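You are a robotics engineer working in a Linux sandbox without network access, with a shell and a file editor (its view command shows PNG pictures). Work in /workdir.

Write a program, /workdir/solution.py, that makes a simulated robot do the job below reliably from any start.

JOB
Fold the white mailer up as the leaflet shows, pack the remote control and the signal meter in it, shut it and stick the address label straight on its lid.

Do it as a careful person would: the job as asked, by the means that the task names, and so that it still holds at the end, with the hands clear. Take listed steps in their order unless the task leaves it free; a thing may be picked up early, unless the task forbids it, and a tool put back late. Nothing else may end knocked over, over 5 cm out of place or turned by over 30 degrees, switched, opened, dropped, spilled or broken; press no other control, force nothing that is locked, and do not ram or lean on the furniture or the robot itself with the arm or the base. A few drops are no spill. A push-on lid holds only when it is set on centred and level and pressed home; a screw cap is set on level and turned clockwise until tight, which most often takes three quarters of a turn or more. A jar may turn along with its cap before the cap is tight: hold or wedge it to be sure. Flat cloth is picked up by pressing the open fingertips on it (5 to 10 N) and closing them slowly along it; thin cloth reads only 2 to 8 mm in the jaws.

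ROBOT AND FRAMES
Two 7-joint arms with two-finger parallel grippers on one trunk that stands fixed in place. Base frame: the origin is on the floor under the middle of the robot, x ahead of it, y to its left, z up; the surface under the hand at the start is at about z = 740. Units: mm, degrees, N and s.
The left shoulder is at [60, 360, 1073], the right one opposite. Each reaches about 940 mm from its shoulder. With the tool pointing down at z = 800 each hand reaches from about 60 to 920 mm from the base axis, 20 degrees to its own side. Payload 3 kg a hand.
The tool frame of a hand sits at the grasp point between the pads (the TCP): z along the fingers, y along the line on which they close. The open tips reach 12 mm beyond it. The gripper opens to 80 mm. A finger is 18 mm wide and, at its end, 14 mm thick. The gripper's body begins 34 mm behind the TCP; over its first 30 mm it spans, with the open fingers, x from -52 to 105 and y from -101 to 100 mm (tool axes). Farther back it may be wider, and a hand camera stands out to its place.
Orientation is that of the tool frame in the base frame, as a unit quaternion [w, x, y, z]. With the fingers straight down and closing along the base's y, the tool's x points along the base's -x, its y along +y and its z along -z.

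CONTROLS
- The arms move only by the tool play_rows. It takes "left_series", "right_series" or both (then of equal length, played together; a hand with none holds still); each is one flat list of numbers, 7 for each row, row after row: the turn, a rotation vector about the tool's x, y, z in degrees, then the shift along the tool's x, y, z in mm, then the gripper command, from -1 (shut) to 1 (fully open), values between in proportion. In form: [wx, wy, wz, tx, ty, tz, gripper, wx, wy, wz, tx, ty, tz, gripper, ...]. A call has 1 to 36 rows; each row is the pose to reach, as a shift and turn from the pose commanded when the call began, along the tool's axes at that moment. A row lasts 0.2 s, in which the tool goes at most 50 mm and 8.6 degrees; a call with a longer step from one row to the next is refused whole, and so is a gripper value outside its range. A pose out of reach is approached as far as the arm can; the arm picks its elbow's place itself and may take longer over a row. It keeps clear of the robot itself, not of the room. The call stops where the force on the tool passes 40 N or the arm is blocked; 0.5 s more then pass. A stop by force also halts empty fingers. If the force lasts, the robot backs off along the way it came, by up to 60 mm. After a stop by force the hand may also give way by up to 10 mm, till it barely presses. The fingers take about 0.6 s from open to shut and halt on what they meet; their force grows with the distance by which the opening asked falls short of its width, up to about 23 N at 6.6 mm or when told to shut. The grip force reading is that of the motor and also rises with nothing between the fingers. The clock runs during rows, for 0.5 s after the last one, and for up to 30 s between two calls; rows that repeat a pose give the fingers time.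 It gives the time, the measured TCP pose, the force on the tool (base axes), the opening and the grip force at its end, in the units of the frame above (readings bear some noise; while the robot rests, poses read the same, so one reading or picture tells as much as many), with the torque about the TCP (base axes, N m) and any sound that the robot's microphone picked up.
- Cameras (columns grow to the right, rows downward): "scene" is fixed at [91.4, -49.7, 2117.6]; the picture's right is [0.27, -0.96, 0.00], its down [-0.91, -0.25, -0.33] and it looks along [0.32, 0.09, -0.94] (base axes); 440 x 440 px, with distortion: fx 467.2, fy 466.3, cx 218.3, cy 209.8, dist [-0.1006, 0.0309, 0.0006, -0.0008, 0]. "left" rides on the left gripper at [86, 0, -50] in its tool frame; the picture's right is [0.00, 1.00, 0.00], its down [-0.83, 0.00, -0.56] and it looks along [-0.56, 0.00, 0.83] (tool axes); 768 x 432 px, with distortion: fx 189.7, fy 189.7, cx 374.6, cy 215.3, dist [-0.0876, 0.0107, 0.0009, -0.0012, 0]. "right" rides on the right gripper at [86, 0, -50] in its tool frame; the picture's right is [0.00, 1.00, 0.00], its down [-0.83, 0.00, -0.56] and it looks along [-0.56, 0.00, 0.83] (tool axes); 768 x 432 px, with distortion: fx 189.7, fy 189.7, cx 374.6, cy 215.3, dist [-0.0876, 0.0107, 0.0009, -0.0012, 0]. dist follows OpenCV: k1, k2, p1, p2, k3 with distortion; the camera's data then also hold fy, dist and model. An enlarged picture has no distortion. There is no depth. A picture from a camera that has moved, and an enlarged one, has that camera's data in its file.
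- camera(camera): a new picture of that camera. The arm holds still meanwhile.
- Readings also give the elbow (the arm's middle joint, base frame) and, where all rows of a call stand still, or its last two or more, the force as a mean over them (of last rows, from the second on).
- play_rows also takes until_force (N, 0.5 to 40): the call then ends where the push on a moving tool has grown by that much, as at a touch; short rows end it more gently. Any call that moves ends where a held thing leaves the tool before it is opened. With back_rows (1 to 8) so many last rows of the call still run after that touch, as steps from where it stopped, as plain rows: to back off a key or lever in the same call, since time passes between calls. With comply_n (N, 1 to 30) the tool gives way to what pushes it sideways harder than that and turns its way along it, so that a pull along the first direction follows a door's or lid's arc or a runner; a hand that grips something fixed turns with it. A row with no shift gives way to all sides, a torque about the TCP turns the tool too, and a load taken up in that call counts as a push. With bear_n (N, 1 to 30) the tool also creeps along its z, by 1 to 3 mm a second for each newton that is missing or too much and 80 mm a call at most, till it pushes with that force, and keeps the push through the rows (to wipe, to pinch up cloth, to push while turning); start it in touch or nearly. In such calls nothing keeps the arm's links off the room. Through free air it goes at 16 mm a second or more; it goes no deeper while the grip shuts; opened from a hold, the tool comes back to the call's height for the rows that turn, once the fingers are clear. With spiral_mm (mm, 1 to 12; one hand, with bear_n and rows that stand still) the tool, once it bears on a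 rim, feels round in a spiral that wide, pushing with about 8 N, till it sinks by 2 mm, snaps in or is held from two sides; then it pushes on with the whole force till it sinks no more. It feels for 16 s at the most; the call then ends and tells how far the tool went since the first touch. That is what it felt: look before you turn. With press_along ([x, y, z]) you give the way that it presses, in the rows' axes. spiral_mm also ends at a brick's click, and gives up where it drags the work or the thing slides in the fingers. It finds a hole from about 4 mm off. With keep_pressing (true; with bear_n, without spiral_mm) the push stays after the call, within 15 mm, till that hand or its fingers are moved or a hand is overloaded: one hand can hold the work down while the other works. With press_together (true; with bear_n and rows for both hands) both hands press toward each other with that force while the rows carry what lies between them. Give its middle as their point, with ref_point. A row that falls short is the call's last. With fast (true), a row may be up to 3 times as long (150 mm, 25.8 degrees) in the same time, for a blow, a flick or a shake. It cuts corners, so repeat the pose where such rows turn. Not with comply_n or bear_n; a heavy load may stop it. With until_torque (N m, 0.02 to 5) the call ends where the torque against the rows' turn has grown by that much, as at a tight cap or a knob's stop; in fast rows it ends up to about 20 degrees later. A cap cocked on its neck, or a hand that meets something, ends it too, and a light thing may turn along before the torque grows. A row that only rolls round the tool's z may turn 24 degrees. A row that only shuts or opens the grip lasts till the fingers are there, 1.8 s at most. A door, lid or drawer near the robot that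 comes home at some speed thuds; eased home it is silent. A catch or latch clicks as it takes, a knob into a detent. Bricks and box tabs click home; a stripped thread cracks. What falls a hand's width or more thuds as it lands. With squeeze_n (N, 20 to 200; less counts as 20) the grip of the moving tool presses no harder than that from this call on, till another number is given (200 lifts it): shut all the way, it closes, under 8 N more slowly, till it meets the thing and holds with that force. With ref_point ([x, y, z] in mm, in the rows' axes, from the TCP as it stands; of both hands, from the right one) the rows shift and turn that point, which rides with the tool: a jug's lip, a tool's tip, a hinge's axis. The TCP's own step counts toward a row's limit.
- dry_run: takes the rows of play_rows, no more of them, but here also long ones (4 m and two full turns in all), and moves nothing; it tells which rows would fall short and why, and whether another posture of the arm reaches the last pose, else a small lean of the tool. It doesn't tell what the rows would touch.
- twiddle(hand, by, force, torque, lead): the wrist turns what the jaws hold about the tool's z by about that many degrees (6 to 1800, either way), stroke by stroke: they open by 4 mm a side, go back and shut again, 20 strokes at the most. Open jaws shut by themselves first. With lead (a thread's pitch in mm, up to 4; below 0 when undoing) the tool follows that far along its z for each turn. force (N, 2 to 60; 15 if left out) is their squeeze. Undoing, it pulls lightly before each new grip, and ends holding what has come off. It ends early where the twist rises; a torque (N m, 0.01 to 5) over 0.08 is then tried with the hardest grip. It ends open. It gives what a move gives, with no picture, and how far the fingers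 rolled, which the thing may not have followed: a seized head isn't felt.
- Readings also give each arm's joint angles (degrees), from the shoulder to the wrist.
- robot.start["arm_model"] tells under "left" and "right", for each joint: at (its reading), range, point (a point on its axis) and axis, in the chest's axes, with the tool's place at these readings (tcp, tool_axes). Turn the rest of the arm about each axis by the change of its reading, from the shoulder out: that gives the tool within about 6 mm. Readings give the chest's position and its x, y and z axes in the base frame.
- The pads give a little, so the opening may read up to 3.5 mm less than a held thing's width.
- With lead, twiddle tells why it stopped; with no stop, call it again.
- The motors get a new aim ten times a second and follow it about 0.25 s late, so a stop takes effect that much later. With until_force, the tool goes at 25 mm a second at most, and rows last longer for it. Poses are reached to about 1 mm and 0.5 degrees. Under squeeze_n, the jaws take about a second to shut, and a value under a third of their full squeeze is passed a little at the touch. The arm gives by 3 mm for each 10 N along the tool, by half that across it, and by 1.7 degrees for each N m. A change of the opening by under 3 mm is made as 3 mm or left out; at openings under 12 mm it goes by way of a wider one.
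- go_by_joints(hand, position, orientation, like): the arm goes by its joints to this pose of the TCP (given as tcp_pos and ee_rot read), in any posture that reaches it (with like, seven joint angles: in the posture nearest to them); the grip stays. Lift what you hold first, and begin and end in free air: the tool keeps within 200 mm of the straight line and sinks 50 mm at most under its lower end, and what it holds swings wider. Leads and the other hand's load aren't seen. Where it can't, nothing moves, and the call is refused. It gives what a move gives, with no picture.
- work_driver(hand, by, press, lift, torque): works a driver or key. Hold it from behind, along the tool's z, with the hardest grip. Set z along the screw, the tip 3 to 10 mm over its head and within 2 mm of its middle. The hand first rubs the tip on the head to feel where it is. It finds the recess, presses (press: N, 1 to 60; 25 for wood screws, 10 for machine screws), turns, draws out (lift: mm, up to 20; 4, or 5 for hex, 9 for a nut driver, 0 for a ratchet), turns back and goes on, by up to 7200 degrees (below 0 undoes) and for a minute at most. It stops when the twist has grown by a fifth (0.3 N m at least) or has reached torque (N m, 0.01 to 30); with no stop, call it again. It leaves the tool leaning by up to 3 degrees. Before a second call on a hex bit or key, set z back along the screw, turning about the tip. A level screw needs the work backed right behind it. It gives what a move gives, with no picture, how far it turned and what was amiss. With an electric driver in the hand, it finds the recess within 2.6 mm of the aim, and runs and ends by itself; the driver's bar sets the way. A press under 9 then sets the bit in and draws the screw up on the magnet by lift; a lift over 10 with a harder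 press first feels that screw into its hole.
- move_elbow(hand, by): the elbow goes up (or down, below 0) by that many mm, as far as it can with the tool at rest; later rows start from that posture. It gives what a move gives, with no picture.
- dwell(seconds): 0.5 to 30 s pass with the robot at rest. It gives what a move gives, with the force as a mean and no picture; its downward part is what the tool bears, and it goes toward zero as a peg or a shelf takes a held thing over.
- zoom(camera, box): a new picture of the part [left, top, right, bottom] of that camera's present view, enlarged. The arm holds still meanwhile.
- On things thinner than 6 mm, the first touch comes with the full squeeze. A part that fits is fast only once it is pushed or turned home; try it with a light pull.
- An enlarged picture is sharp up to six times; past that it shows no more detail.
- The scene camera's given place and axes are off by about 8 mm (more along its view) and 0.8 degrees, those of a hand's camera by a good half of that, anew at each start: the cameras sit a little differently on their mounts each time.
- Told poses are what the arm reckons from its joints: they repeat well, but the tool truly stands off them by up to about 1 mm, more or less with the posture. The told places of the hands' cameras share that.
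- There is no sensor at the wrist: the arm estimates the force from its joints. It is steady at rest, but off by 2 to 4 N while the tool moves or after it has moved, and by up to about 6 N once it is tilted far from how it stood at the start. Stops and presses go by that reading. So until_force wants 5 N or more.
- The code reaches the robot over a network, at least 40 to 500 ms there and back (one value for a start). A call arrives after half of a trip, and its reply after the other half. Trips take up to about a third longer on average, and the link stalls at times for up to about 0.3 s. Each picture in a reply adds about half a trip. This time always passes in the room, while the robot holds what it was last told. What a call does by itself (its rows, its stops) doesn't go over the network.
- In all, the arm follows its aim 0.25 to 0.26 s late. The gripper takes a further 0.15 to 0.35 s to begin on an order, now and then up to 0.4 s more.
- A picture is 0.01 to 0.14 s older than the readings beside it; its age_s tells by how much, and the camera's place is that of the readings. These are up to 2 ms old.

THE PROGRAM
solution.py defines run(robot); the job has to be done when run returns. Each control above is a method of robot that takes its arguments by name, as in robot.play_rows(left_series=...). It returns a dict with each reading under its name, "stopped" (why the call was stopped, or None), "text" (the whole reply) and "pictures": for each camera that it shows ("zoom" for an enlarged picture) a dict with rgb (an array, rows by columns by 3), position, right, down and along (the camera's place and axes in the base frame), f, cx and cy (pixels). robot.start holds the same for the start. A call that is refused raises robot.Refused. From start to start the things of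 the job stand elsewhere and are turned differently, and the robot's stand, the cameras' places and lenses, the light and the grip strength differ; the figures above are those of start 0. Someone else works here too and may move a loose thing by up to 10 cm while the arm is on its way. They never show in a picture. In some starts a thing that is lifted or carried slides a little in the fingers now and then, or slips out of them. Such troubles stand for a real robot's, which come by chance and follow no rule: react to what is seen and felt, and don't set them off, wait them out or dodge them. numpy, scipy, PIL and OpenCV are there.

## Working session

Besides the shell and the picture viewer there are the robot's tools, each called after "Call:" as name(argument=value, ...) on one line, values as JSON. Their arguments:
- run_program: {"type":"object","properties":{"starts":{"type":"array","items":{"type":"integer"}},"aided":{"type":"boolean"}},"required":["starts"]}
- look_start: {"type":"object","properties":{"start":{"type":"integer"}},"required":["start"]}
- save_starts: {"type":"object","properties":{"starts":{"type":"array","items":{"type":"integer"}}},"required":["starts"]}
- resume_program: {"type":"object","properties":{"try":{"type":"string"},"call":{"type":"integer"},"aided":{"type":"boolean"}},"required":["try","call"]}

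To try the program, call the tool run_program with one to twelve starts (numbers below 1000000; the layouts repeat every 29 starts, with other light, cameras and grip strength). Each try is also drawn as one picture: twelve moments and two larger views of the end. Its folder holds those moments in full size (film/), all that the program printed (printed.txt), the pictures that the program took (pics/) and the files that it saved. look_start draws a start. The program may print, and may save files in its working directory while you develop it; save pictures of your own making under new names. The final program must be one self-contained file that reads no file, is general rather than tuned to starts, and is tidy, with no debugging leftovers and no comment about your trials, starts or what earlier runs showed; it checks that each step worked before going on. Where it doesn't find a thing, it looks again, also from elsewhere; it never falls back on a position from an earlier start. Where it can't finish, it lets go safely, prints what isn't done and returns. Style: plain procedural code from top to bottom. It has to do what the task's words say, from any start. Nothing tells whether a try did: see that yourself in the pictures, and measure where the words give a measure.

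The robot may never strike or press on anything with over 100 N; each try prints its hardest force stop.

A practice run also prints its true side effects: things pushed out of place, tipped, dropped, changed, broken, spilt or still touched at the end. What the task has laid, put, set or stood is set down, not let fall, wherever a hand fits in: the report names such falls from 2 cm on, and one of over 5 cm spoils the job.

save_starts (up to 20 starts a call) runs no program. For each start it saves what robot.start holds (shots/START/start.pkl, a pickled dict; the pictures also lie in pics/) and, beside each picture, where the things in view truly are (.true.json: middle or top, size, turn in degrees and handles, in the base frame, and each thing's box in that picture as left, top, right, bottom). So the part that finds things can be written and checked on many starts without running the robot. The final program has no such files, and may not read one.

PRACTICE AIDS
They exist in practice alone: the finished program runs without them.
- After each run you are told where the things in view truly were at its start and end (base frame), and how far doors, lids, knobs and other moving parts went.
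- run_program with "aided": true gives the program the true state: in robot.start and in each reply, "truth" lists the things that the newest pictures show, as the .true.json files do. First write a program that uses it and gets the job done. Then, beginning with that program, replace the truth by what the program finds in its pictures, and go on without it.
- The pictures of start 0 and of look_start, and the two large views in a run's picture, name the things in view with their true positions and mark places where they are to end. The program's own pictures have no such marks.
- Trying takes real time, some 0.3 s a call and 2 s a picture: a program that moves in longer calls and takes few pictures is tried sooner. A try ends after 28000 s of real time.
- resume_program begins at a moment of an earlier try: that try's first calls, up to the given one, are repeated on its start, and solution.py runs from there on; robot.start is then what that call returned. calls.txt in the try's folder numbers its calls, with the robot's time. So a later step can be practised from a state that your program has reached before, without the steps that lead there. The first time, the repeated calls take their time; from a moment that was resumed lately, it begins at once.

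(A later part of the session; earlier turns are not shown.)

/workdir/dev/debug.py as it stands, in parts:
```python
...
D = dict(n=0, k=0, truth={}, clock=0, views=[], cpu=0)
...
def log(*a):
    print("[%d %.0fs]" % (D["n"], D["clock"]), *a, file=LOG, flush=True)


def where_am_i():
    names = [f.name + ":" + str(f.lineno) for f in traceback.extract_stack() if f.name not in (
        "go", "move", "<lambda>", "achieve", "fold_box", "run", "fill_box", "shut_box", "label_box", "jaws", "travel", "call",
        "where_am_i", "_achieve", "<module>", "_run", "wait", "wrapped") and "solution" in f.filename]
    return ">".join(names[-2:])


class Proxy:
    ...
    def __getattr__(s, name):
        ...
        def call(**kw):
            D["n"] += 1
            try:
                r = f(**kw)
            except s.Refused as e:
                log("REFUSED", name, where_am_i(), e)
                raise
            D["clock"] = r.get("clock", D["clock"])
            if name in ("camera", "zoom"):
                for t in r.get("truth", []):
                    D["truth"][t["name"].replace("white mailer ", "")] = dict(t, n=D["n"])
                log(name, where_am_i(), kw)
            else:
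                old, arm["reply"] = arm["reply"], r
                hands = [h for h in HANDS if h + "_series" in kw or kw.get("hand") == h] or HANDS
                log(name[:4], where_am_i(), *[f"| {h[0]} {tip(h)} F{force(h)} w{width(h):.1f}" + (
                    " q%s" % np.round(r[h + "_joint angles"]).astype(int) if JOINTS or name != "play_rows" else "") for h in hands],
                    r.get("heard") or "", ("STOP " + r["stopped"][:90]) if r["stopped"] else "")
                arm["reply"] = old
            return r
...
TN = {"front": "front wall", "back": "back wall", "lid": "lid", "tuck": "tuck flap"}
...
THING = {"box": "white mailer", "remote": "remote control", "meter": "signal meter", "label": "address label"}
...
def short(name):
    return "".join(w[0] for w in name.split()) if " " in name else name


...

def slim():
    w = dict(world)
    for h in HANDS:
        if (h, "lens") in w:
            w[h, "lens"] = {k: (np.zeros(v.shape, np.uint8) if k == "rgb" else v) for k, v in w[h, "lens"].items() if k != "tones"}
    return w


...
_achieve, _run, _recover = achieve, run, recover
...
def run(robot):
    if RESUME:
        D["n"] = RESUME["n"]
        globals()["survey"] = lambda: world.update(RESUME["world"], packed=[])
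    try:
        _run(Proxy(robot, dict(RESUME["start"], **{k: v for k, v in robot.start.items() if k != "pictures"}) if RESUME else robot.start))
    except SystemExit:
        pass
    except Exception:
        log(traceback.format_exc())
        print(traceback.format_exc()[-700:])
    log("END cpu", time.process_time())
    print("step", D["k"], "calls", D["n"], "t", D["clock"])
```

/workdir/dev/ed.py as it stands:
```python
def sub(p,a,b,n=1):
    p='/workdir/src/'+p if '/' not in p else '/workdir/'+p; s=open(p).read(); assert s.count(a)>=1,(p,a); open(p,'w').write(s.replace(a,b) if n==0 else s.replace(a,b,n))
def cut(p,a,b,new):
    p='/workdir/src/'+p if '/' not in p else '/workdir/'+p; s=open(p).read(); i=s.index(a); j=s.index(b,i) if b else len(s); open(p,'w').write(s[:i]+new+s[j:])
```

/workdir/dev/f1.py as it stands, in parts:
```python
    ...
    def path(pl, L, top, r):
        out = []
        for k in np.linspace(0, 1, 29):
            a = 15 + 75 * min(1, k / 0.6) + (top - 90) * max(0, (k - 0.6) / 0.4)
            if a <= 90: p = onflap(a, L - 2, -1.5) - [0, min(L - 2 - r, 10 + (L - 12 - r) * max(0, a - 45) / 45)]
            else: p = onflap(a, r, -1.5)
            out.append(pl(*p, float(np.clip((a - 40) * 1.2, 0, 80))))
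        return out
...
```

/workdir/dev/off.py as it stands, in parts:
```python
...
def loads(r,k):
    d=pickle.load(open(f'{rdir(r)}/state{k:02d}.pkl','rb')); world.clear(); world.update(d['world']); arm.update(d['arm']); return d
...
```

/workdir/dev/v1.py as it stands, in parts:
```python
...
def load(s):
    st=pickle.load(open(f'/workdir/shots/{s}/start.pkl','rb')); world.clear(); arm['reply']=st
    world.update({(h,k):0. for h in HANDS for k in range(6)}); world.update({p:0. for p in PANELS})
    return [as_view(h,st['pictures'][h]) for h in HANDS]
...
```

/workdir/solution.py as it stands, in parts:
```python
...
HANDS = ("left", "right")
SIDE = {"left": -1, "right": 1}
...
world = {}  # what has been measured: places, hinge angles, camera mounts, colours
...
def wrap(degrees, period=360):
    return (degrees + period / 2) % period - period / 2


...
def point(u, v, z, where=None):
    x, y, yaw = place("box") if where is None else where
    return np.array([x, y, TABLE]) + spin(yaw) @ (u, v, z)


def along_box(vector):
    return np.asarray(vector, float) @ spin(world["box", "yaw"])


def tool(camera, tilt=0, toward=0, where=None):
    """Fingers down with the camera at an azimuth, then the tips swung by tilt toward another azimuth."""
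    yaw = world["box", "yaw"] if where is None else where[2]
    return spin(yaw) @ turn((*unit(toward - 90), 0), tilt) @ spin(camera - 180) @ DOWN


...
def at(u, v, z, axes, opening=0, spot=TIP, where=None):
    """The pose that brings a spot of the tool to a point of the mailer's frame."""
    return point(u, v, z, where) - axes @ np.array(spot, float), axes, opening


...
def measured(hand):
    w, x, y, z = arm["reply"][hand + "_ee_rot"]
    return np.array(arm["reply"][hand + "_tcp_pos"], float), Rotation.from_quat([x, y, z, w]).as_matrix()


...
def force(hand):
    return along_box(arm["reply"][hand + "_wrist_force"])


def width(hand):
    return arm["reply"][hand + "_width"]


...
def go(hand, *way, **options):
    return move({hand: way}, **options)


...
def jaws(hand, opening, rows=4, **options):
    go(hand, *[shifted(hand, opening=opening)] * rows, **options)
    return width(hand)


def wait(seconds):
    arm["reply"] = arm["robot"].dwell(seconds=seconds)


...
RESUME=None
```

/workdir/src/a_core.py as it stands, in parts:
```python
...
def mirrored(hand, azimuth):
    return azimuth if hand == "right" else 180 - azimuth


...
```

```bash
cd /workdir; grep -il click runs/0[3-7]*/printed.txt | tr '\n' ' '; for r in 058 059 060 061 062; do echo == $r; grep -i -B7 -A2 click runs/${r}*/printed.txt | cut -c1-230 | head -24; done
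```

```text
runs/051_start1/printed.txt runs/057_start1/printed.txt runs/058_start1/printed.txt runs/060_start1/printed.txt == 058
bear [90, 70, 110, 90] [ 2 -5 29] [91.7 -0.  19.6] 9.2
bear [90, 71, 109, 90] [ 2 -6 30] [91.5 -0.1 19.4] 9.2
bear [90, 72, 108, 90] [ 2 -6 29] [91.4  0.2 19.1] 9.2
bear [90, 73, 108, 90] [ 1 -4 28] [91.4  0.6 18.6] 9.2
bear [90, 73, 107, 90] [ 2 -2 27] [91.3  0.8 18.3] 9.2
bear [90, 74, 106, 90] [ 1 -1 23] [91.3  0.8 18.2] 9.2
bear [90, 75, 105, 90] [ 2 -3 26] [91.2  0.8 17.9] 9.4
NOTE {'heard': 'click'}
up [90, 81, 98, 89] [-1 -1  0] [92.7 -0.8 80. ] 40.3
 427 -50 -91  rwt=81 riw=98 row=90 rbe=89 rfe=89 rlw=88 lfe=85 fw=90 bw=88 lbe=87 l=-78 llw=88
--
bear [90, 71, 109, 90] [-7 -4 28] [-90.6   1.3  21.6] 9.4
bear [90, 72, 108, 90] [-6 -3 25] [-90.3   1.5  21.4] 9.4
bear [90, 73, 107, 90] [-4 -2 28] [-90.3   1.7  21.2] 9.4
bear [90, 74, 106, 90] [-4 -1 25] [-90.2   1.8  21.1] 9.4
bear [90, 75, 106, 90] [-4 -2 28] [-90.2   1.8  21.1] 9.4
bear [90, 76, 105, 90] [-4 -2 27] [-90.1   1.9  20.9] 9.4
bear [90, 77, 104, 90] [-4 -1 28] [-90.1   2.   20.8] 9.4
NOTE {'heard': 'click'}
STOPPED: stopped in row 3 (left hand): the force on the tool passed its limit a
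 l t=449 tip [-90.9  -0.3  15.7] err [0. 0. 0.] re 0.0 F [0.3 0.1 2.2] w 32.4 
== 059
== 060
shut [90, 68, 112, 90] [-1  0  3] [92.2 -1.3 21.8] 9.1
press [90, 72, 103, 89] [ 1 -6 25] [91.2 -0.8 17.9] 15.1
shut [90, 74, 106, 90] [ 1 -4 23] [92.   0.1 17.7] 9.2
open [90, 74, 105, 90] [-1  0  2] [92.1 -0.2 17.8] 15.2
NOTE {'heard': 'click'}
press [90, 86, 93, 90] [ 0 -7 31] [90.7  0.5 16.4] 15.2 click
shut [90, 90, 90, 90] [ 2 -5 30] [91.6  0.9 15.8] 9.4
open [90, 90, 89, 89] [-2 -1  0] [91.7  0.8 16. ] 15.4
--
 428 -50 -91  rwt=90 riw=89 row=90 rfe=89 rbe=89 rlw=88 lfe=85 fw=90 bw=88 lbe=87 l=-78 llw=88
seen 428 -50 -91  llw=88 rlw=88 rwt=90 rbe=89 lbe=87 row=90 riw=89 lfe=85
pinched 426 -50 -91  riw=89 rwt=90 row=90 fw=90 rbe=89 bw=88 rlw=88 lfe=85 l=-78
shut [90, 70, 110, 90] [ 1 -1  4] [-91.3   0.   22.3] 9.2
press [89, 74, 98, 89] [-4 -3 20] [-89.5   0.9  17.5] 15.4
shut [90, 70, 107, 90] [-6 -1 23] [-90.3   1.9  17.6] 10.7
open [90, 74, 105, 90] [0 0 1] [-91.7   1.5  17.6] 15.2
NOTE {'heard': 'click'}
press [90, 88, 91, 90] [-3 -3 26] [-88.8   1.9  15.7] 15.5 click
shut [90, 92, 89, 89] [-7  0 26] [-90.2   2.7  15.6] 9.4
open [90, 91, 88, 89] [-1  1  2] [-91.3   2.6  15.6] 15.4
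== 061
== 062
```

```bash
cd /workdir; cat dev/m3.py | cut -c1-200; for r in 051 056 057 060; do echo == $r; cut -c1-110 runs/${r}*/printed.txt | grep "\[" | grep -v "^ [lr] t=" | head -42; done
```

```text
SIDE = {"left": -1, "right": 1}
OTHER = {"left": "right", "right": "left"}

def az(h, a):
    """An azimuth given for the right side, mirrored for the left."""
    return a if h == "right" else 180 - a

def ear_pose(h, back, phi, w=0, z=31, rho=38):
    s, b = SIDE[h], 1 if back else -1
    c, n = cs(phi)
    R = leaning(az(h, -phi), 12) if back else tool(az(h, 180 + phi))
    return at(s * (92.3 + rho * c), b * (51.5 - rho * n), z + 12, R, w, (0, 0, 0))

def ear_push(h, back, phi, z=26, rho=35):
    s, b = SIDE[h], 1 if back else -1
    c, n = cs(phi); off = 1.5 + 9 * abs(c) + 6.5 * abs(n)
    return at(s * (92.3 + rho * c + off * n + 46.5), b * (51.5 - rho * n + off * c), z, tool(270), 80)

def ears(h, top=160):
    o = OTHER[h]; s = SIDE[h]
    move(**{o: [at(-s * 200, 0, 150, tool(az(o, 0)), 64)], h: [at(s * 170, 0, 150, tool(270), 80)]})
    for k in HANDS: posture(k, S["cmd"][k])
    go(o, low(-s * 180, 0, 40, tool(az(o, 0)), 64))
    hold(o, -s * 180, 0, tool(az(o, 0)), w=64, n=28)
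    for back in (True, False):
        a0 = 5 if back else 12
        go(h, ear_pose(h, back, 90, 80, 110), ear_pose(h, back, a0, 80, 110), ear_pose(h, back, a0, 80))
        go(h, *[ear_pose(h, back, a0)] * 4)
        go(h, *[ear_pose(h, back, a) for a in np.linspace(a0, top, 22)], mm=12)
        S["last"] = S["robot"].dwell(seconds=8); print(F(h), S["last"][h + "_width"], end=""); ang("held")
        go(h, *[ear_pose(h, back, a) for a in np.linspace(top, 90, 10)], *[ear_pose(h, back, 90, 30)] * 3, ear_pose(h, back, 90, 30, 110), mm=20); ang("rest")
    liftoff(o, 90)
== 051
shut [90.1, 69.5, 110.6] 81.1 [ 3.2 -9.4 37. ] 9.1 [] [92.3  2.4 18.2]
t angles: [21.4, 21.4, 7.2, 148.0, -14.2, 10.5, 43.0]
right_elbow: [233.9, -279.9, 1336.9]
right joints allow a turn about the tool's z of: [50.0, -290.0]
chest position: [-0.5, -0.0, 1073.0]
chest axes: [[1.0, 0.0, 0.0006], [0.0, 1.0, 0.0], [-0.0006, 0.0, 1.0]]
dwell [90.0, 81.4, 99.0] 86.6 [ 2.3 -3.8 32.2] 9.4 ['click'] [91.4  3.  16.9]
open [89.6, 81.2, 98.0] 88.2 [-0.1 -0.4  0.6] 49.3 [] [91.8  2.8 17.1]
up [89.6, 81.2, 98.0] 88.2 [-0.9 -1.1  0.1] 49.3 [] [92.6  1.5 76.3]
 [427.0, -41.0, 742.0] -91.0  rwt=81 lfe=83 riw=98 row=90 rbe=89 fw=90 lbe=83 rlw=72 bw=88
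== 056
19 [90, 70, 108, 90] [ 0 -1  2] [0 0 0] 13.0
16 [90, 70, 108, 90] [0 0 6] [0 0 2] 12.8
13 [90, 70, 107, 90] [ 1 -2 13] [-1  0  5] 12.8
11 [90, 70, 107, 90] [ 0 -3 19] [-1  1  7] 12.8
9 [90, 70, 107, 90] [ 1 -5 24] [-1  1  9] 12.8
shut [90, 73, 107, 90] [ 4 -5 25] [-1  1  9] 9.2
dwell [90, 75, 105, 90] [ 2 -5 26] [0 1 9] 9.2
up [90, 74, 105, 89] [-1 -2 -1] [ 1  0 -1] 40.2
push [1, -99, 0, 87] [-5  1  1] [-2  0  0]
hem [0, -99, 26, 87] [-6  2  4] [-2  0  1]
rest [0, -99, 8, 87] [ 0 -1  1] [0 0 0]
up [31, -99, 25, 87] [-2 -1  1] [0 0 1]
stand [90, -99, 25, 90] [-3  1  3] [-1  0  0]
rolled [90, -99, 23, 90] [-1  0  3] [0 0 1]
155 [90, -99, 18, 90] [-2  1  7] [-1  0  2]
175 [90, -99, 17, 90] [-2  0  5] [0 0 2]
195 [90, -99, 17, 90] [-1 -2  8] [0 0 3]
215 [90, -99, 22, 90] [ 0  0 11] [1 1 6]
over [87, -99, 17, 89] [0 1 1] [-1  0  0]
(45, 54) [84, -99, 23, 88] [1 0 4] [0 0 1]
(51, 40) [86, -99, 56, 89] [ 1 -1  3] [ 0 -1  1]
(72, 31) [89, -99, 79, 89] [ 2 -2  8] [2 0 4]
OFF l t=401 tip [-88.2   0.9  31.6] err [ 2.7  0.9 12.6] re 2.8 F [-4.7 -9.4 31.8] w 16.6 [ 39  24   2 139   4
OFF r t=401 tip [ 63.7 -50.   37.7] err [-0.5  0.6 -0.3] re 0.7 F [-1.5  3.6 -0.3] w 2.9 [  70   18  -26  150 
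== 057
start [90.0, 75.9, 104.4, 89.5] [ 1 -2 23] [91.7  1.7 17.5] 9.4
dwell [90.0, 78.8, 101.6, 89.5] [ 0 -2 24] [91.7  1.9 17.2] 9.4
dwell [90.0, 81.2, 99.2, 89.5] [ 0 -1 19] [91.7  1.6 17.2] 9.4 click
dwell [90.0, 83.3, 97.2, 89.5] [-1 -3 19] [91.7  1.5 16.9] 9.4
8 [90.0, 84.2, 96.3, 89.5] [ 0 -3 23] [91.6  1.6 16.8] 9.4
dwell [90.0, 86.5, 94.1, 89.5] [ 0 -2 21] [91.7  1.7 16.4] 9.4
7 [90.0, 87.6, 92.9, 89.5] [ 1 -3 27] [91.6  1.7 16.2] 9.4
dwell [90.0, 90.0, 90.6, 89.5] [ 0 -1 26] [91.6  1.8 16. ] 9.4
6 [90.0, 90.4, 90.1, 89.5] [ 1 -2 29] [91.6  1.8 15.9] 9.4
dwell [90.0, 90.7, 89.8, 89.5] [ 1 -1 23] [91.6  2.  15.9] 9.4
5 [90.0, 90.8, 89.7, 89.5] [ 2 -4 33] [91.6  2.1 15.9] 9.4
dwell [90.0, 90.9, 89.6, 89.5] [ 1 -5 32] [91.5  2.2 15.9] 9.4
left_tcp_pos: [377.1, 17.7, 789.6]
left_ee_rot: [0.111, 0.7, 0.697, -0.11]
left_wrist_force: [2.7, 2.5, 0.4]
left_mean force: [2.29, 2.78, 1.03]
left_wrist_torque: [-0.08, 0.07, 0.25]
left_joint angles: [60.6, 21.8, -7.8, 140.6, 77.4, 13.8, -111.9]
left_elbow: [165.0, 197.1, 1335.9]
right_tcp_pos: [430.3, -142.0, 767.9]
right_ee_rot: [0.004, 0.001, 1.0, 0.001]
right_wrist_force: [-5.1, -1.3, 31.6]
right_mean force: [-3.57, -1.39, 29.39]
right_wrist_torque: [-0.27, 0.41, 0.2]
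right_joint angles: [13.8, 22.2, 11.8, 147.7, -24.1, 11.1, 48.6]
right_elbow: [243.8, -296.9, 1335.0]
chest position: [-0.5, 0.1, 1073.0]
chest axes: [[1.0, 0.0, 0.0004], [0.0, 1.0, -0.0001], [-0.0004, 0.0001, 1.0]]
== 060
shut [90, 68, 112, 90] [-1  0  3] [92.2 -1.3 21.8] 9.1
press [90, 72, 103, 89] [ 1 -6 25] [91.2 -0.8 17.9] 15.1
shut [90, 74, 106, 90] [ 1 -4 23] [92.   0.1 17.7] 9.2
open [90, 74, 105, 90] [-1  0  2] [92.1 -0.2 17.8] 15.2
press [90, 86, 93, 90] [ 0 -7 31] [90.7  0.5 16.4] 15.2 click
shut [90, 90, 90, 90] [ 2 -5 30] [91.6  0.9 15.8] 9.4
open [90, 90, 89, 89] [-2 -1  0] [91.7  0.8 16. ] 15.4
up [90, 90, 89, 89] [-1 -1 -2] [92.5 -1.1 89.8] 40.3
shut [90, 70, 110, 90] [ 1 -1  4] [-91.3   0.   22.3] 9.2
press [89, 74, 98, 89] [-4 -3 20] [-89.5   0.9  17.5] 15.4
shut [90, 70, 107, 90] [-6 -1 23] [-90.3   1.9  17.6] 10.7
open [90, 74, 105, 90] [0 0 1] [-91.7   1.5  17.6] 15.2
press [90, 88, 91, 90] [-3 -3 26] [-88.8   1.9  15.7] 15.5 click
shut [90, 92, 89, 89] [-7  0 26] [-90.2   2.7  15.6] 9.4
open [90, 91, 88, 89] [-1  1  2] [-91.3   2.6  15.6] 15.4
up [90, 91, 88, 89] [0 0 1] [-94.    0.3  90.3] 40.4
```

```bash
cd /workdir; grep -n -A12 "^def ang\|^def truth\|^def tr" dev/lib0.py dev/m1.py dev/m4.py | cut -c1-200 | head -60; sed -n 195,200p runs/079_start17/calls.txt | cut -c1-200
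```

```text
dev/lib0.py:73:def truth(r=None):
dev/lib0.py-74-    return {t["name"].replace("white mailer ", ""): t for t in (r or S["last"]).get("truth", [])}
dev/lib0.py-75-
dev/lib0.py:76:def angles(r=None):
dev/lib0.py-77-    return {n: t["now"] for n, t in truth(r).items() if "now" in t}
dev/lib0.py-78-
dev/lib0.py-79-def frame_from_truth(r=None):
dev/lib0.py-80-    T = truth(r); m = T["white mailer"]
dev/lib0.py-81-    c = np.array(m["centre"], float); yaw = m["yaw"]
dev/lib0.py-82-    for n, ref in (("right inner wall", 0), ("left inner wall", 180), ("tuck flap", 90)):
dev/lib0.py-83-        if n in T and abs(T[n]["now"]) < 1 and abs(T[n]["centre"][2] - 741) < 2:
dev/lib0.py-84-            d = np.array(T[n]["centre"]) - c
dev/lib0.py-85-            yaw = np.degrees(np.arctan2(d[1], d[0])) - ref
dev/lib0.py-86-            break
dev/lib0.py-87-    S["O"] = np.array([c[0], c[1], 740.]); S["B"] = rot("z", yaw)
dev/lib0.py-88-    print("frame", c, yaw)
--
dev/lib0.py:101:def ang(tag="", cam=None):
dev/lib0.py-102-    r = S["robot"].camera(camera=cam) if cam else S["last"]
dev/lib0.py-103-    T = truth(r)
dev/lib0.py-104-    m = T.get("white mailer", {})
dev/lib0.py-105-    print(tag, *[round(x) for x in m.get("centre", [])[:2] + [m.get("yaw", 0)]], m.get("tilt") or "", " ".join("%s=%.0f" % ("".join(w[0] for w in n.split()), t["now"]) for n, t in T.it
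dev/lib0.py-106-
dev/lib0.py-107-def tip(h):
dev/lib0.py-108-    p, R = measured(h)
dev/lib0.py-109-    return S["B"].T @ (p + 12 * R[:, 2] - S["O"])
dev/lib0.py-110-
dev/lib0.py-111-def press(h, n, rows=6, **kw):
dev/lib0.py-112-    p, R = S["cmd"][h]
dev/lib0.py-113-    return go(h, *[(p, R)] * rows, bear_n=n, keep_pressing=True, **kw)
195 435.6 s play_rows
196 437.6 s play_rows
197 439.8 s play_rows
198 441.4 s play_rows
199 442.5 s play_rows
200 444.1 s play_rows
```

```bash
cd /workdir; cat > /tmp/e.py <<'EOF'
exec(open('/workdir/dev/ed.py').read())
sub('dev/debug.py','''            D["n"] += 1
            try:
''','''            SNAP[D["n"]] = pickle.dumps(dict(world={k: v for k, v in world.items() if k[-1] != "lens"},
                                             arm={k: v for k, v in arm.items() if k not in ("robot", "reply")}))
            D["n"] += 1
            try:
''')
sub('dev/debug.py','''            if name in ("camera", "zoom"):
                for t in r.get("truth", []):
                    D["truth"][t["name"].replace("white mailer ", "")] = dict(t, n=D["n"])
''','''            for t in r.get("truth", []):
                D["truth"][t["name"].replace("white mailer ", "")] = dict(t, n=D["n"])
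            if name in ("camera", "zoom"):
''')
sub('dev/debug.py','''("STOP " + r["stopped"][:90]) if r["stopped"] else "")''','''("STOP " + r["stopped"].split("(the r")[0].replace("the force on the tool ", "")[11:70]) if r["stopped"] else "", changes())''')
sub('dev/debug.py','''def slim():''','''SNAP, SHOWN = {}, {}


def changes():
    out = []
    for name, true in TN.items():
        t = D["truth"].get(true)
        if t and t["n"] == D["n"] and abs(t["now"] - SHOWN.get(name, 0)) > 1.5:
            SHOWN[name] = t["now"]
            out.append(f"{short(name)}={t['now']:.0f}")
    for name, true in THING.items():
        t = D["truth"].get(true)
        if t and t["n"] == D["n"]:
            now = np.array([*t["centre"], t["yaw"]], float)
            if abs(now - SHOWN.get(name, now + 9)).max() > 1.2:
                SHOWN[name] = now
                out.append(f"{name}@{along_box(now[:3] - point(0, 0, 0))}{wrap(now[3] - world['box', 'yaw']):.0f}" + (f"t{t['tilt']}" if t.get("tilt") else ""))
    return " ".join(out)


def slim():''')
sub('dev/debug.py','''    try:
        _run(Proxy(''','''    try:
        if "experiment" in globals():
            world.update(RESUME["world"])
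            arm.update(RESUME["arm"], robot=Proxy(robot, dict(RESUME["start"])), reply=robot.start)
            if not RESUME.get("exact"):
                arm.update({h: (*measured(h), width(h) if width(h) > 10 else 0) for h in HANDS})
            experiment()
            raise SystemExit
        _run(Proxy(''')
sub('dev/debug.py','''    log("END cpu"''','''    pickle.dump(SNAP, open("snap.pkl", "wb"))
    log("END cpu"''')
sub('dev/debug.py','''    names = [f.name + ":" + str(f.lineno) for''','''    names = [f.name + ":" + str(f.lineno) for''')
sub('dev/debug.py','return ">".join(names[-2:])','return names[-1] if names else ""')
sub('dev/debug.py','"where_am_i", "_achieve"','"where_am_i", "_achieve"')
EOF
python /tmp/e.py
cat > mk.py <<'EOF'
"""mk.py [final] [stop=K] [resume=RUN:K] [call=N exp=FILE] [keep=0] [joints=1]"""
import sys,glob,base64,zlib,pickle,os
o=dict(a.split('=') if '=' in a else (a,1) for a in sys.argv[1:])
s=''.join(open(f).read() for f in sorted(glob.glob('/workdir/src/[a-h]_*.py')))
if 'final' not in o:
    s+=open('/workdir/dev/debug.py').read()
    s+=f"\nSTOP={o.get('stop',99)}\nKEEP={o.get('keep',1)}\nJOINTS={o.get('joints',0)}\nRESUME=None\n"
    if 'resume' in o:
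        r,k=o['resume'].split(':'); d=(glob.glob(f'/workdir/runs/{r}') or glob.glob(f'/workdir/runs/{r}*'))[0]
        st=pickle.load(open(f'{d}/state{int(k):02d}.pkl','rb'))
        if 'call' in o:
            st['n']=int(o['call'])
            if os.path.exists(d+'/snap.pkl'):
                sn=pickle.loads(pickle.load(open(d+'/snap.pkl','rb'))[st['n']]); st['world'].update(sn['world']); st['arm'].update(sn['arm']); st['exact']=True
        s+=f"RESUME=pickle.loads(zlib.decompress(base64.b64decode({base64.b64encode(zlib.compress(pickle.dumps(st)))!r})))\n"
        print(d.split('/')[-1],'call',st['n'])
    for k in ('extra','exp'):
        if k in o: s+=open(o[k]).read()
open('/workdir/solution.py','w').write(s)
compile(s,'solution.py','exec')
EOF
cat > dev/L <<'EOF'
#!/bin/bash
# L run [from-pattern] [to-pattern] [width]
f=$(ls -d /workdir/runs/$1 /workdir/runs/$1_* 2>/dev/null | head -1)/log.txt
sed -n "/${2:-.}/,/${3:-END cpu}/p" $f | grep -v "\] zoom\|\] camera\|== find\|bring_hands\|work_place\|rise:" | sed 's/ play / /; s/\[ */[/g; s/  */ /g; s/\. / /g; s/\.\]/]/g; s/ \]/]/g; s/ [0-9]*s\]/]/' | cut -c1-${4:-200}
EOF
chmod +x dev/L
cat > /tmp/x.py <<'EOF'

def experiment():
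    hand = "right"
    def astride(z, opening, u=92.3):
        return at(SIDE[hand] * u, 0, z, tool(270), opening)
    go(hand, *[astride(23, 15)] * 3)
    jaws(hand, 9.8, 5)
    for z in (20, 18, 16, 14, 12):
        go(hand, *[astride(z, 9.8)] * 3, mm=2, slack=30)
        if force(hand)[2] > 24: break
    wait(3)
    wait(3)
    jaws(hand, 15, 6, slack=30)
    go(hand, *[astride(z-1, 15)] * 3, mm=2, slack=30)
    go(hand, *[astride(20, 40)] * 4, astride(60, 40))
EOF
python mk.py resume=079_start17:7 call=198 exp=/tmp/x.py
```

```text
079_start17 call 198
```

Call:
resume_program(try="079_start17", call=198, aided=true)

```text
start 17: the program ran to its end; ended at 464 s after 12 calls; force stops 0; side effects: mailer front is still touched; mailer right roll is still touched; mailer right inner is still touched; picture: runs/080_start17/film.png
truly, at the start (base frame, mm): white mailer middle [493.0, 10.0, 741.0], turned -48.0 degrees; remote control middle [548.0, 282.0, 748.0], turned 178.0 degrees; white mailer inside top [495.0, 12.0, 743.0], turned -48.0 degrees; signal meter middle [491.0, 427.0, 748.0], turned 17.0 degrees; address label middle [665.0, -408.0, 815.0], turned -82.0 degrees; white mailer left lid wing middle [540.0, 196.0, 741.0], turned to 0.0 degrees (shut 90.0, open 0.0); white mailer tuck flap middle [667.0, 169.0, 741.0], turned to -0.0 degrees (shut 90.0, open 0.0); white mailer right front ear middle [511.0, -129.0, 741.0], turned to -0.0 degrees (shut 90.0, open 0.0); white mailer lid middle [611.0, 118.0, 741.0], turned to -0.0 degrees (shut 90.0, open 0.0); white mailer right inner wall middle [620.0, -131.0, 741.0], turned to -0.0 degrees (shut 90.0, open 0.0); white mailer right wall top middle [599.0, -108.0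, 741.0], turned to -0.0 degrees (shut 90.0, open 0.0); white mailer right outer wall middle [577.0, -83.0, 741.0], turned to -0.0 degrees (shut 90.0, open 0.0); white mailer left back ear middle [474.0, 148.0, 741.0], turned to 0.0 degrees (shut 90.0, open 0.0); white mailer back wall middle [553.0, 64.0, 741.0], turned to -0.0 degrees (shut 90.0, open 0.0); white mailer front wall middle [433.0, -45.0, 741.0], turned to 0.0 degrees (shut 90.0, open 0.0); white mailer right back ear middle [629.0, -22.0, 741.0], turned to 0.0 degrees (shut 90.0, open 0.0)
truly, at the end (base frame, mm): white mailer middle [431.0, 20.0, 742.0], turned -90.0 degrees; remote control middle [548.0, 282.0, 748.0], turned 178.0 degrees; white mailer inside top [435.0, 20.0, 743.0], turned -90.0 degrees; signal meter middle [491.0, 427.0, 748.0], turned 17.0 degrees; address label middle [665.0, -408.0, 815.0], turned -82.0 degrees; white mailer right inner wall middle [431.0, -62.0, 800.0], turned to 75.6 degrees (shut 90.0, open 0.0); white mailer right wall top middle [431.0, -91.0, 801.0], turned to 39.2 degrees (shut 90.0, open 0.0); white mailer left front ear middle [402.0, 114.0, 770.0], turned to 85.2 degrees (shut 90.0, open 0.0); white mailer right outer wall middle [431.0, -85.0, 770.0], turned to 73.6 degrees (shut 90.0, open 0.0); white mailer right back ear middle [465.0, -74.0, 773.0], turned to 86.3 degrees (shut 90.0, open 0.0); white mailer right front ear middle [402.0, -73.0, 770.0], turned to 88.2 degrees (shut 90.0, open 0.0); white mailer front wall middle [379.0, 20.0, 771.0], turned to 89.9 degrees (shut 90.0, open 0.0); white mailer left outer wall middle [431.0, 145.0, 742.0], turned to 0.7 degrees (shut 90.0, open 0.0); white mailer left back ear middle [465.0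, 113.0, 773.0], turned to 87.7 degrees (shut 90.0, open 0.0); white mailer right lid wing middle [541.0, -65.0, 822.0], turned to 89.0 degrees (shut 90.0, open 0.0); white mailer left wall top middle [431.0, 178.0, 742.0], turned to -0.3 degrees (shut 90.0, open 0.0)
truly, parts that move: white mailer left lid wing turns from 90 (shut) to 0 (open) degrees: 0 at the start, 0 to 153.2 on the way, 90.1 at the end; white mailer tuck flap turns from 90 (shut) to 0 (open) degrees: -0 at the start, -0 to 113 on the way, 65 at the end; white mailer right front ear turns from 90 (shut) to 0 (open) degrees: -0 at the start, -34 to 143.9 on the way, 88.2 at the end; white mailer lid turns from 90 (shut) to 0 (open) degrees: -0 at the start, -140 to -0 on the way, -79.4 at the end; white mailer right inner wall turns from 90 (shut) to 0 (open) degrees: -0 at the start, -0 to 118.7 on the way, 75.6 at the end; white mailer right wall top turns from 90 (shut) to 0 (open) degrees: -0 at the start, -0.4 to 69.7 on the way, 39.2 at the end; white mailer right outer wall turns from 90 (shut) to 0 (open) degrees: -0 at the start, -0.4 to 90.4 on the way, 73.6 at the end; white mailer left back ear turns from 90 (shut) to 0 (open) degrees: 0 at the start, -40.6 to 147.8 on the way, 87.7 at the end
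step 0 calls 210 t 463.7
```

```bash
cd /workdir; dev/L 080
```

```text
[199] experiment:1945 | r [92.2 0 22.6] F[-2.6 0.1 -2.2] w15.3 front=90 back=80 lfe=85 lbe=88 rfe=90 rbe=90 ro=90 rt=60 ri=114 box@[0.3 -1.4 2]0 remote@[-262.9 115.1 8]-92 meter@[-407.8 57.9 8]107 lab
[200] experiment:1946 | r [92.3 0.1 23.4] F[-0.7 -0.9 -1.9] w9.9 ri=119
[201] experiment:1948 | r [92.3 0.4 20.8] F[0.3 0 1] w10.2 
[202] experiment:1948 | r [92.3 0.4 18.9] F[1.1 -0.1 1.2] w10.2 
[203] experiment:1948 | r [92.2 0.7 18.8] F[2.1 -1.3 6.7] w10.2 
[204] experiment:1948 | r [92.1 0.8 18.7] F[2.7 -2.2 8.9] w10.2 rt=62 ri=116
[205] experiment:1948 | r [92.1 0.9 18.5] F[2.1 -1.6 13.2] w10.5 
[206] dwel experiment:1950 | l [-64.4 -53.3 38] F[-0.9 -0.7 0.8] w3.0 q[62 18 -15 147 84 17 -125] | r [91.7 1.1 18.3] F[3.8 -0.6 13.3] w10.8 q[35 24 2 141 -4 15 41] rt=65 ri=113
[207] dwel experiment:1951 | l [-64.5 -53.3 38] F[-1.7 -1.1 1.2] w3.0 q[62 18 -15 147 84 17 -124] | r [91.6 1.2 18.1] F[3.1 -1.3 13.4] w10.8 q[35 24 2 141 -4 15 41] rt=67 ri=111
[208] experiment:1952 | r [91.9 0.9 18.6] F[-0 0.8 -1] w15.3 rt=64
[209] experiment:1953 | r [90.7 1.2 17.7] F[1.4 -0.9 16.2] w15.3 rt=70 ri=104
[210] experiment:1954 | r [92.6 0.1 60.7] F[-0.6 0.3 -1.3] w40.5 rw=89 rbe=86 ro=74 rt=39 ri=76
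[210] END cpu 0.738826593
```

```bash
cd /workdir; sed -i 's/if JOINTS or name != "play_rows" else/if JOINTS or name == "go_by_joints" else/' dev/debug.py; cat > /tmp/x.py <<'EOF'

def experiment():
    hand = "right"
    def astride(z, opening, u=92.3):
        return at(SIDE[hand] * u, 0, z, tool(270), opening)
    go(hand, *[astride(24, 15, 94)] * 2)
    go(hand, *[astride(24, 15, 97)] * 2, mm=1.5)
    for z in (21, 18, 16, 14, 12, 10, 8):
        go(hand, *[astride(z, 15, 97)] * 2, mm=1.5, slack=30)
        if force(hand)[2] > 24: break
    wait(3)
    go(hand, *[astride(z, 15, 94)] * 2, mm=1, slack=30)
    go(hand, *[astride(20, 40)] * 4, astride(60, 40))
EOF
python mk.py resume=079_start17:7 call=198 exp=/tmp/x.py
```

```text
079_start17 call 198
```

Call:
resume_program(try="079_start17", call=198, aided=true)

```text
start 17: the program ran to its end; ended at 458 s after 12 calls; force stops 0; side effects: mailer front is still touched; picture: runs/081_start17/film.png
truly, at the start (base frame, mm): white mailer middle [493.0, 10.0, 741.0], turned -48.0 degrees; remote control middle [548.0, 282.0, 748.0], turned 178.0 degrees; white mailer inside top [495.0, 12.0, 743.0], turned -48.0 degrees; signal meter middle [491.0, 427.0, 748.0], turned 17.0 degrees; address label middle [665.0, -408.0, 815.0], turned -82.0 degrees; white mailer left lid wing middle [540.0, 196.0, 741.0], turned to 0.0 degrees (shut 90.0, open 0.0); white mailer tuck flap middle [667.0, 169.0, 741.0], turned to -0.0 degrees (shut 90.0, open 0.0); white mailer right front ear middle [511.0, -129.0, 741.0], turned to -0.0 degrees (shut 90.0, open 0.0); white mailer lid middle [611.0, 118.0, 741.0], turned to -0.0 degrees (shut 90.0, open 0.0); white mailer right inner wall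 middle [620.0, -131.0, 741.0], turned to -0.0 degrees (shut 90.0, open 0.0); white mailer right wall top middle [599.0, -108.0, 741.0], turned to -0.0 degrees (shut 90.0, open 0.0); white mailer right outer wall middle [577.0, -83.0, 741.0], turned to -0.0 degrees (shut 90.0, open 0.0); white mailer left back ear middle [474.0, 148.0, 741.0], turned to 0.0 degrees (shut 90.0, open 0.0); white mailer back wall middle [553.0, 64.0, 741.0], turned to -0.0 degrees (shut 90.0, open 0.0); white mailer front wall middle [433.0, -45.0, 741.0], turned to 0.0 degrees (shut 90.0, open 0.0); white mailer right back ear middle [629.0, -22.0, 741.0], turned to 0.0 degrees (shut 90.0, open 0.0)
truly, at the end (base frame, mm): white mailer middle [431.0, 19.0, 742.0], turned -90.0 degrees; remote control middle [548.0, 282.0, 748.0], turned 178.0 degrees; white mailer inside top [435.0, 19.0, 743.0], turned -90.0 degrees; signal meter middle [491.0, 427.0, 748.0], turned 17.0 degrees; address label middle [665.0, -408.0, 815.0], turned -82.0 degrees; white mailer right wall top middle [431.0, -73.0, 801.0], turned to 85.7 degrees (shut 90.0, open 0.0); white mailer left front ear middle [402.0, 114.0, 770.0], turned to 85.2 degrees (shut 90.0, open 0.0); white mailer right inner wall middle [431.0, -70.0, 772.0], turned to 93.6 degrees (shut 90.0, open 0.0); white mailer right outer wall middle [431.0, -77.0, 771.0], turned to 89.5 degrees (shut 90.0, open 0.0); white mailer right back ear middle [461.0, -73.0, 770.0], turned to 89.4 degrees (shut 90.0, open 0.0); white mailer right front ear middle [402.0, -73.0, 770.0], turned to 89.4 degrees (shut 90.0, open 0.0); white mailer front wall middle [379.0, 19.0, 771.0], turned to 90.0 degrees (shut 90.0, open 0.0); white mailer left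 back ear middle [461.0, 113.0, 770.0], turned to 87.7 degrees (shut 90.0, open 0.0); white mailer left outer wall middle [431.0, 145.0, 742.0], turned to 0.7 degrees (shut 90.0, open 0.0); white mailer right lid wing middle [530.0, -66.0, 829.0], turned to 89.0 degrees (shut 90.0, open 0.0); white mailer back wall middle [483.0, 19.0, 771.0], turned to 88.2 degrees (shut 90.0, open 0.0)
truly, parts that move: white mailer left lid wing turns from 90 (shut) to 0 (open) degrees: 0 at the start, 0 to 0 on the way, 0 at the end; white mailer tuck flap turns from 90 (shut) to 0 (open) degrees: -0 at the start, -0 to -0 on the way, -0 at the end; white mailer right front ear turns from 90 (shut) to 0 (open) degrees: -0 at the start, -0 to 90.1 on the way, 89.4 at the end; white mailer lid turns from 90 (shut) to 0 (open) degrees: -0 at the start, -0 to -0 on the way, -0 at the end; white mailer right inner wall turns from 90 (shut) to 0 (open) degrees: -0 at the start, -0 to 118.9 on the way, 93.6 at the end; white mailer right wall top turns from 90 (shut) to 0 (open) degrees: -0 at the start, -0 to 85.7 on the way, 85.7 at the end; white mailer right outer wall turns from 90 (shut) to 0 (open) degrees: -0 at the start, -0 to 90.5 on the way, 89.5 at the end; white mailer left back ear turns from 90 (shut) to 0 (open) degrees: 0 at the start, 0 to 87.7 on the way, 87.7 at the end
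step 0 calls 210 t 458.4
```

```bash
cd /workdir; dev/L 081
```

```text
[199] experiment:1945 | r [93.5 -0.1 23.5] F[-3.4 0.1 -3] w15.3 front=90 back=80 lfe=85 lbe=88 rw=89 rfe=90 rbe=90 ro=90 rt=60 ri=116 box@[0.3 -1.4 2]0 remote@[-262.9 115.1 8]-92 meter@[-407.8 57.9 8]
[200] experiment:1946 | r [96.2 0.2 24.1] F[-5.6 -0.3 -2.9] w15.6 ri=119
[201] experiment:1948 | r [96.1 -0.1 21.8] F[-4.3 -1.1 0.3] w15.6 
[202] experiment:1948 | r [96.3 0.2 18.5] F[-2.1 0.2 2.2] w15.6 
[203] experiment:1948 | r [96.2 0.4 18.4] F[0 -0.2 7] w15.3 
[204] experiment:1948 | r [96 0.5 18.2] F[0.3 -0.4 8.8] w15.3 rt=63 ri=117
[205] experiment:1948 | r [95.9 0.6 18.2] F[0.9 -1.8 14.1] w15.3 rt=65 ri=115
[206] experiment:1948 | r [95.7 0.6 17.9] F[0.7 -5.3 19.8] w15.3 rt=68 ri=112
[207] experiment:1948 | r [95.2 0.6 17.6] F[0.8 -6.2 22.1] w15.3 rt=71 ri=108
[208] dwel experiment:1950 | l [-63.5 -53.2 37.5] F[1.3 -0.6 0.7] w3.0 | r [95.1 0.6 16.5] F[-0.5 -3.5 20.4] w15.0 click back=82 rt=80 ri=100
[209] experiment:1951 | r [94 0.9 16.1] F[5.3 -4.3 20.1] w15.0 rt=84 ri=95
[210] experiment:1952 | r [92 0.1 59.8] F[0.3 -2.2 -1.3] w40.2 back=88
[210] END cpu 0.347095169
```

```bash
cd /workdir; cat > /tmp/x.py <<'EOF'

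def experiment():
    hand = "right"
    def astride(z, opening, u=92.3, tilt=0):
        return at(SIDE[hand] * u, 0, z, tool(270, tilt, mirrored(hand, 0)), opening)
    go(hand, *[astride(24, 15, 94)] * 2)
    go(hand, *[astride(24, 15, 97)] * 2, astride(13, 15, 97), mm=1.5)
    for t in (1.5, 3, 4.5, 6):
        go(hand, *[astride(13, 15, 97, t)] * 3, mm=1.5, slack=30)
    for z in (11, 9):
        go(hand, *[astride(z, 15, 97, t)] * 3, mm=1.5, slack=30)
    go(hand, *[astride(z, 15, 94, t)] * 2, mm=1, slack=30)
    go(hand, *[astride(20, 40)] * 4, astride(60, 40))
EOF
python mk.py resume=079_start17:7 call=198 exp=/tmp/x.py
```

```text
079_start17 call 198
```

Call:
resume_program(try="079_start17", call=198, aided=true)

```text
start 17: the program ran to its end; ended at 456 s after 10 calls; force stops 0; side effects: mailer front is still touched; picture: runs/082_start17/film.png
truly, at the start (base frame, mm): white mailer middle [493.0, 10.0, 741.0], turned -48.0 degrees; remote control middle [548.0, 282.0, 748.0], turned 178.0 degrees; white mailer inside top [495.0, 12.0, 743.0], turned -48.0 degrees; signal meter middle [491.0, 427.0, 748.0], turned 17.0 degrees; address label middle [665.0, -408.0, 815.0], turned -82.0 degrees; white mailer left lid wing middle [540.0, 196.0, 741.0], turned to 0.0 degrees (shut 90.0, open 0.0); white mailer tuck flap middle [667.0, 169.0, 741.0], turned to -0.0 degrees (shut 90.0, open 0.0); white mailer right front ear middle [511.0, -129.0, 741.0], turned to -0.0 degrees (shut 90.0, open 0.0); white mailer lid middle [611.0, 118.0, 741.0], turned to -0.0 degrees (shut 90.0, open 0.0); white mailer right inner wall middle [620.0, -131.0, 741.0], turned to -0.0 degrees (shut 90.0, open 0.0); white mailer right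 wall top middle [599.0, -108.0, 741.0], turned to -0.0 degrees (shut 90.0, open 0.0); white mailer right outer wall middle [577.0, -83.0, 741.0], turned to -0.0 degrees (shut 90.0, open 0.0); white mailer left back ear middle [474.0, 148.0, 741.0], turned to 0.0 degrees (shut 90.0, open 0.0); white mailer back wall middle [553.0, 64.0, 741.0], turned to -0.0 degrees (shut 90.0, open 0.0); white mailer front wall middle [433.0, -45.0, 741.0], turned to 0.0 degrees (shut 90.0, open 0.0); white mailer right back ear middle [629.0, -22.0, 741.0], turned to 0.0 degrees (shut 90.0, open 0.0)
truly, at the end (base frame, mm): white mailer middle [431.0, 19.0, 742.0], turned -90.0 degrees; remote control middle [548.0, 282.0, 748.0], turned 178.0 degrees; white mailer inside top [435.0, 19.0, 743.0], turned -90.0 degrees; signal meter middle [491.0, 427.0, 748.0], turned 17.0 degrees; address label middle [665.0, -408.0, 815.0], turned -82.0 degrees; white mailer right wall top middle [431.0, -73.0, 801.0], turned to 80.0 degrees (shut 90.0, open 0.0); white mailer left front ear middle [402.0, 114.0, 770.0], turned to 85.2 degrees (shut 90.0, open 0.0); white mailer right inner wall middle [431.0, -70.0, 773.0], turned to 99.2 degrees (shut 90.0, open 0.0); white mailer right outer wall middle [431.0, -77.0, 771.0], turned to 89.6 degrees (shut 90.0, open 0.0); white mailer right back ear middle [461.0, -73.0, 770.0], turned to 89.4 degrees (shut 90.0, open 0.0); white mailer right front ear middle [402.0, -73.0, 770.0], turned to 89.5 degrees (shut 90.0, open 0.0); white mailer front wall middle [379.0, 19.0, 771.0], turned to 90.0 degrees (shut 90.0, open 0.0); white mailer left back ear middle [461.0, 113.0, 770.0], turned to 87.7 degrees (shut 90.0, open 0.0); white mailer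 left outer wall middle [431.0, 145.0, 742.0], turned to 0.7 degrees (shut 90.0, open 0.0); white mailer right lid wing middle [530.0, -66.0, 829.0], turned to 89.0 degrees (shut 90.0, open 0.0); white mailer back wall middle [483.0, 19.0, 771.0], turned to 88.2 degrees (shut 90.0, open 0.0)
truly, parts that move: white mailer left lid wing turns from 90 (shut) to 0 (open) degrees: 0 at the start, 0 to 0 on the way, 0 at the end; white mailer tuck flap turns from 90 (shut) to 0 (open) degrees: -0 at the start, -0 to -0 on the way, -0 at the end; white mailer right front ear turns from 90 (shut) to 0 (open) degrees: -0 at the start, -0 to 90.2 on the way, 89.5 at the end; white mailer lid turns from 90 (shut) to 0 (open) degrees: -0 at the start, -0 to -0 on the way, -0 at the end; white mailer right inner wall turns from 90 (shut) to 0 (open) degrees: -0 at the start, -0 to 116.7 on the way, 99.2 at the end; white mailer right wall top turns from 90 (shut) to 0 (open) degrees: -0 at the start, -0 to 80 on the way, 80 at the end; white mailer right outer wall turns from 90 (shut) to 0 (open) degrees: -0 at the start, -0 to 90.5 on the way, 89.6 at the end; white mailer left back ear turns from 90 (shut) to 0 (open) degrees: 0 at the start, 0 to 87.7 on the way, 87.7 at the end
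step 0 calls 208 t 455.7
```

```bash
cd /workdir; dev/L 082
```

```text
[199] experiment:1945 | r [93.5 -0.1 23.5] F[-3.4 0.1 -3] w15.3 front=90 back=80 lfe=85 lbe=88 rw=89 rfe=90 rbe=90 ro=90 rt=60 ri=116 box@[0.3 -1.4 2]0 remote@[-262.9 115.1 8]-92 meter@[-407.8 57.9 8]
[200] experiment:1946 | r [95.8 0.7 18.5] F[1.1 -2.1 10.9] w15.3 rt=63
[201] experiment:1948 | r [96.3 1 18.4] F[1.7 -1.8 11.6] w15.9 
[202] experiment:1948 | r [96.2 1.1 18.4] F[2.2 -2.2 11] w15.9 rt=65
[203] experiment:1948 | r [96.1 1.2 18.4] F[2.8 -2.5 11.3] w15.6 ri=113
[204] experiment:1948 | r [95.8 1.3 18.4] F[3.5 -3.2 11.9] w15.6 rt=68
[205] experiment:1950 | r [95.6 1.3 18.1] F[3.2 -2.4 16] w15.3 rt=71 ri=109
[206] experiment:1950 | r [95.2 1.2 17.6] F[3.8 -4.1 21.1] w15.3 back=82 rt=76 ri=104
[207] experiment:1951 | r [94.2 1.7 17.4] F[8.2 -3.6 20.5] w15.0 click rt=80 ri=100
[208] experiment:1952 | r [92.1 0.7 60.6] F[0.2 -1.7 -0.4] w40.2 back=88
[208] END cpu 0.382388879
```

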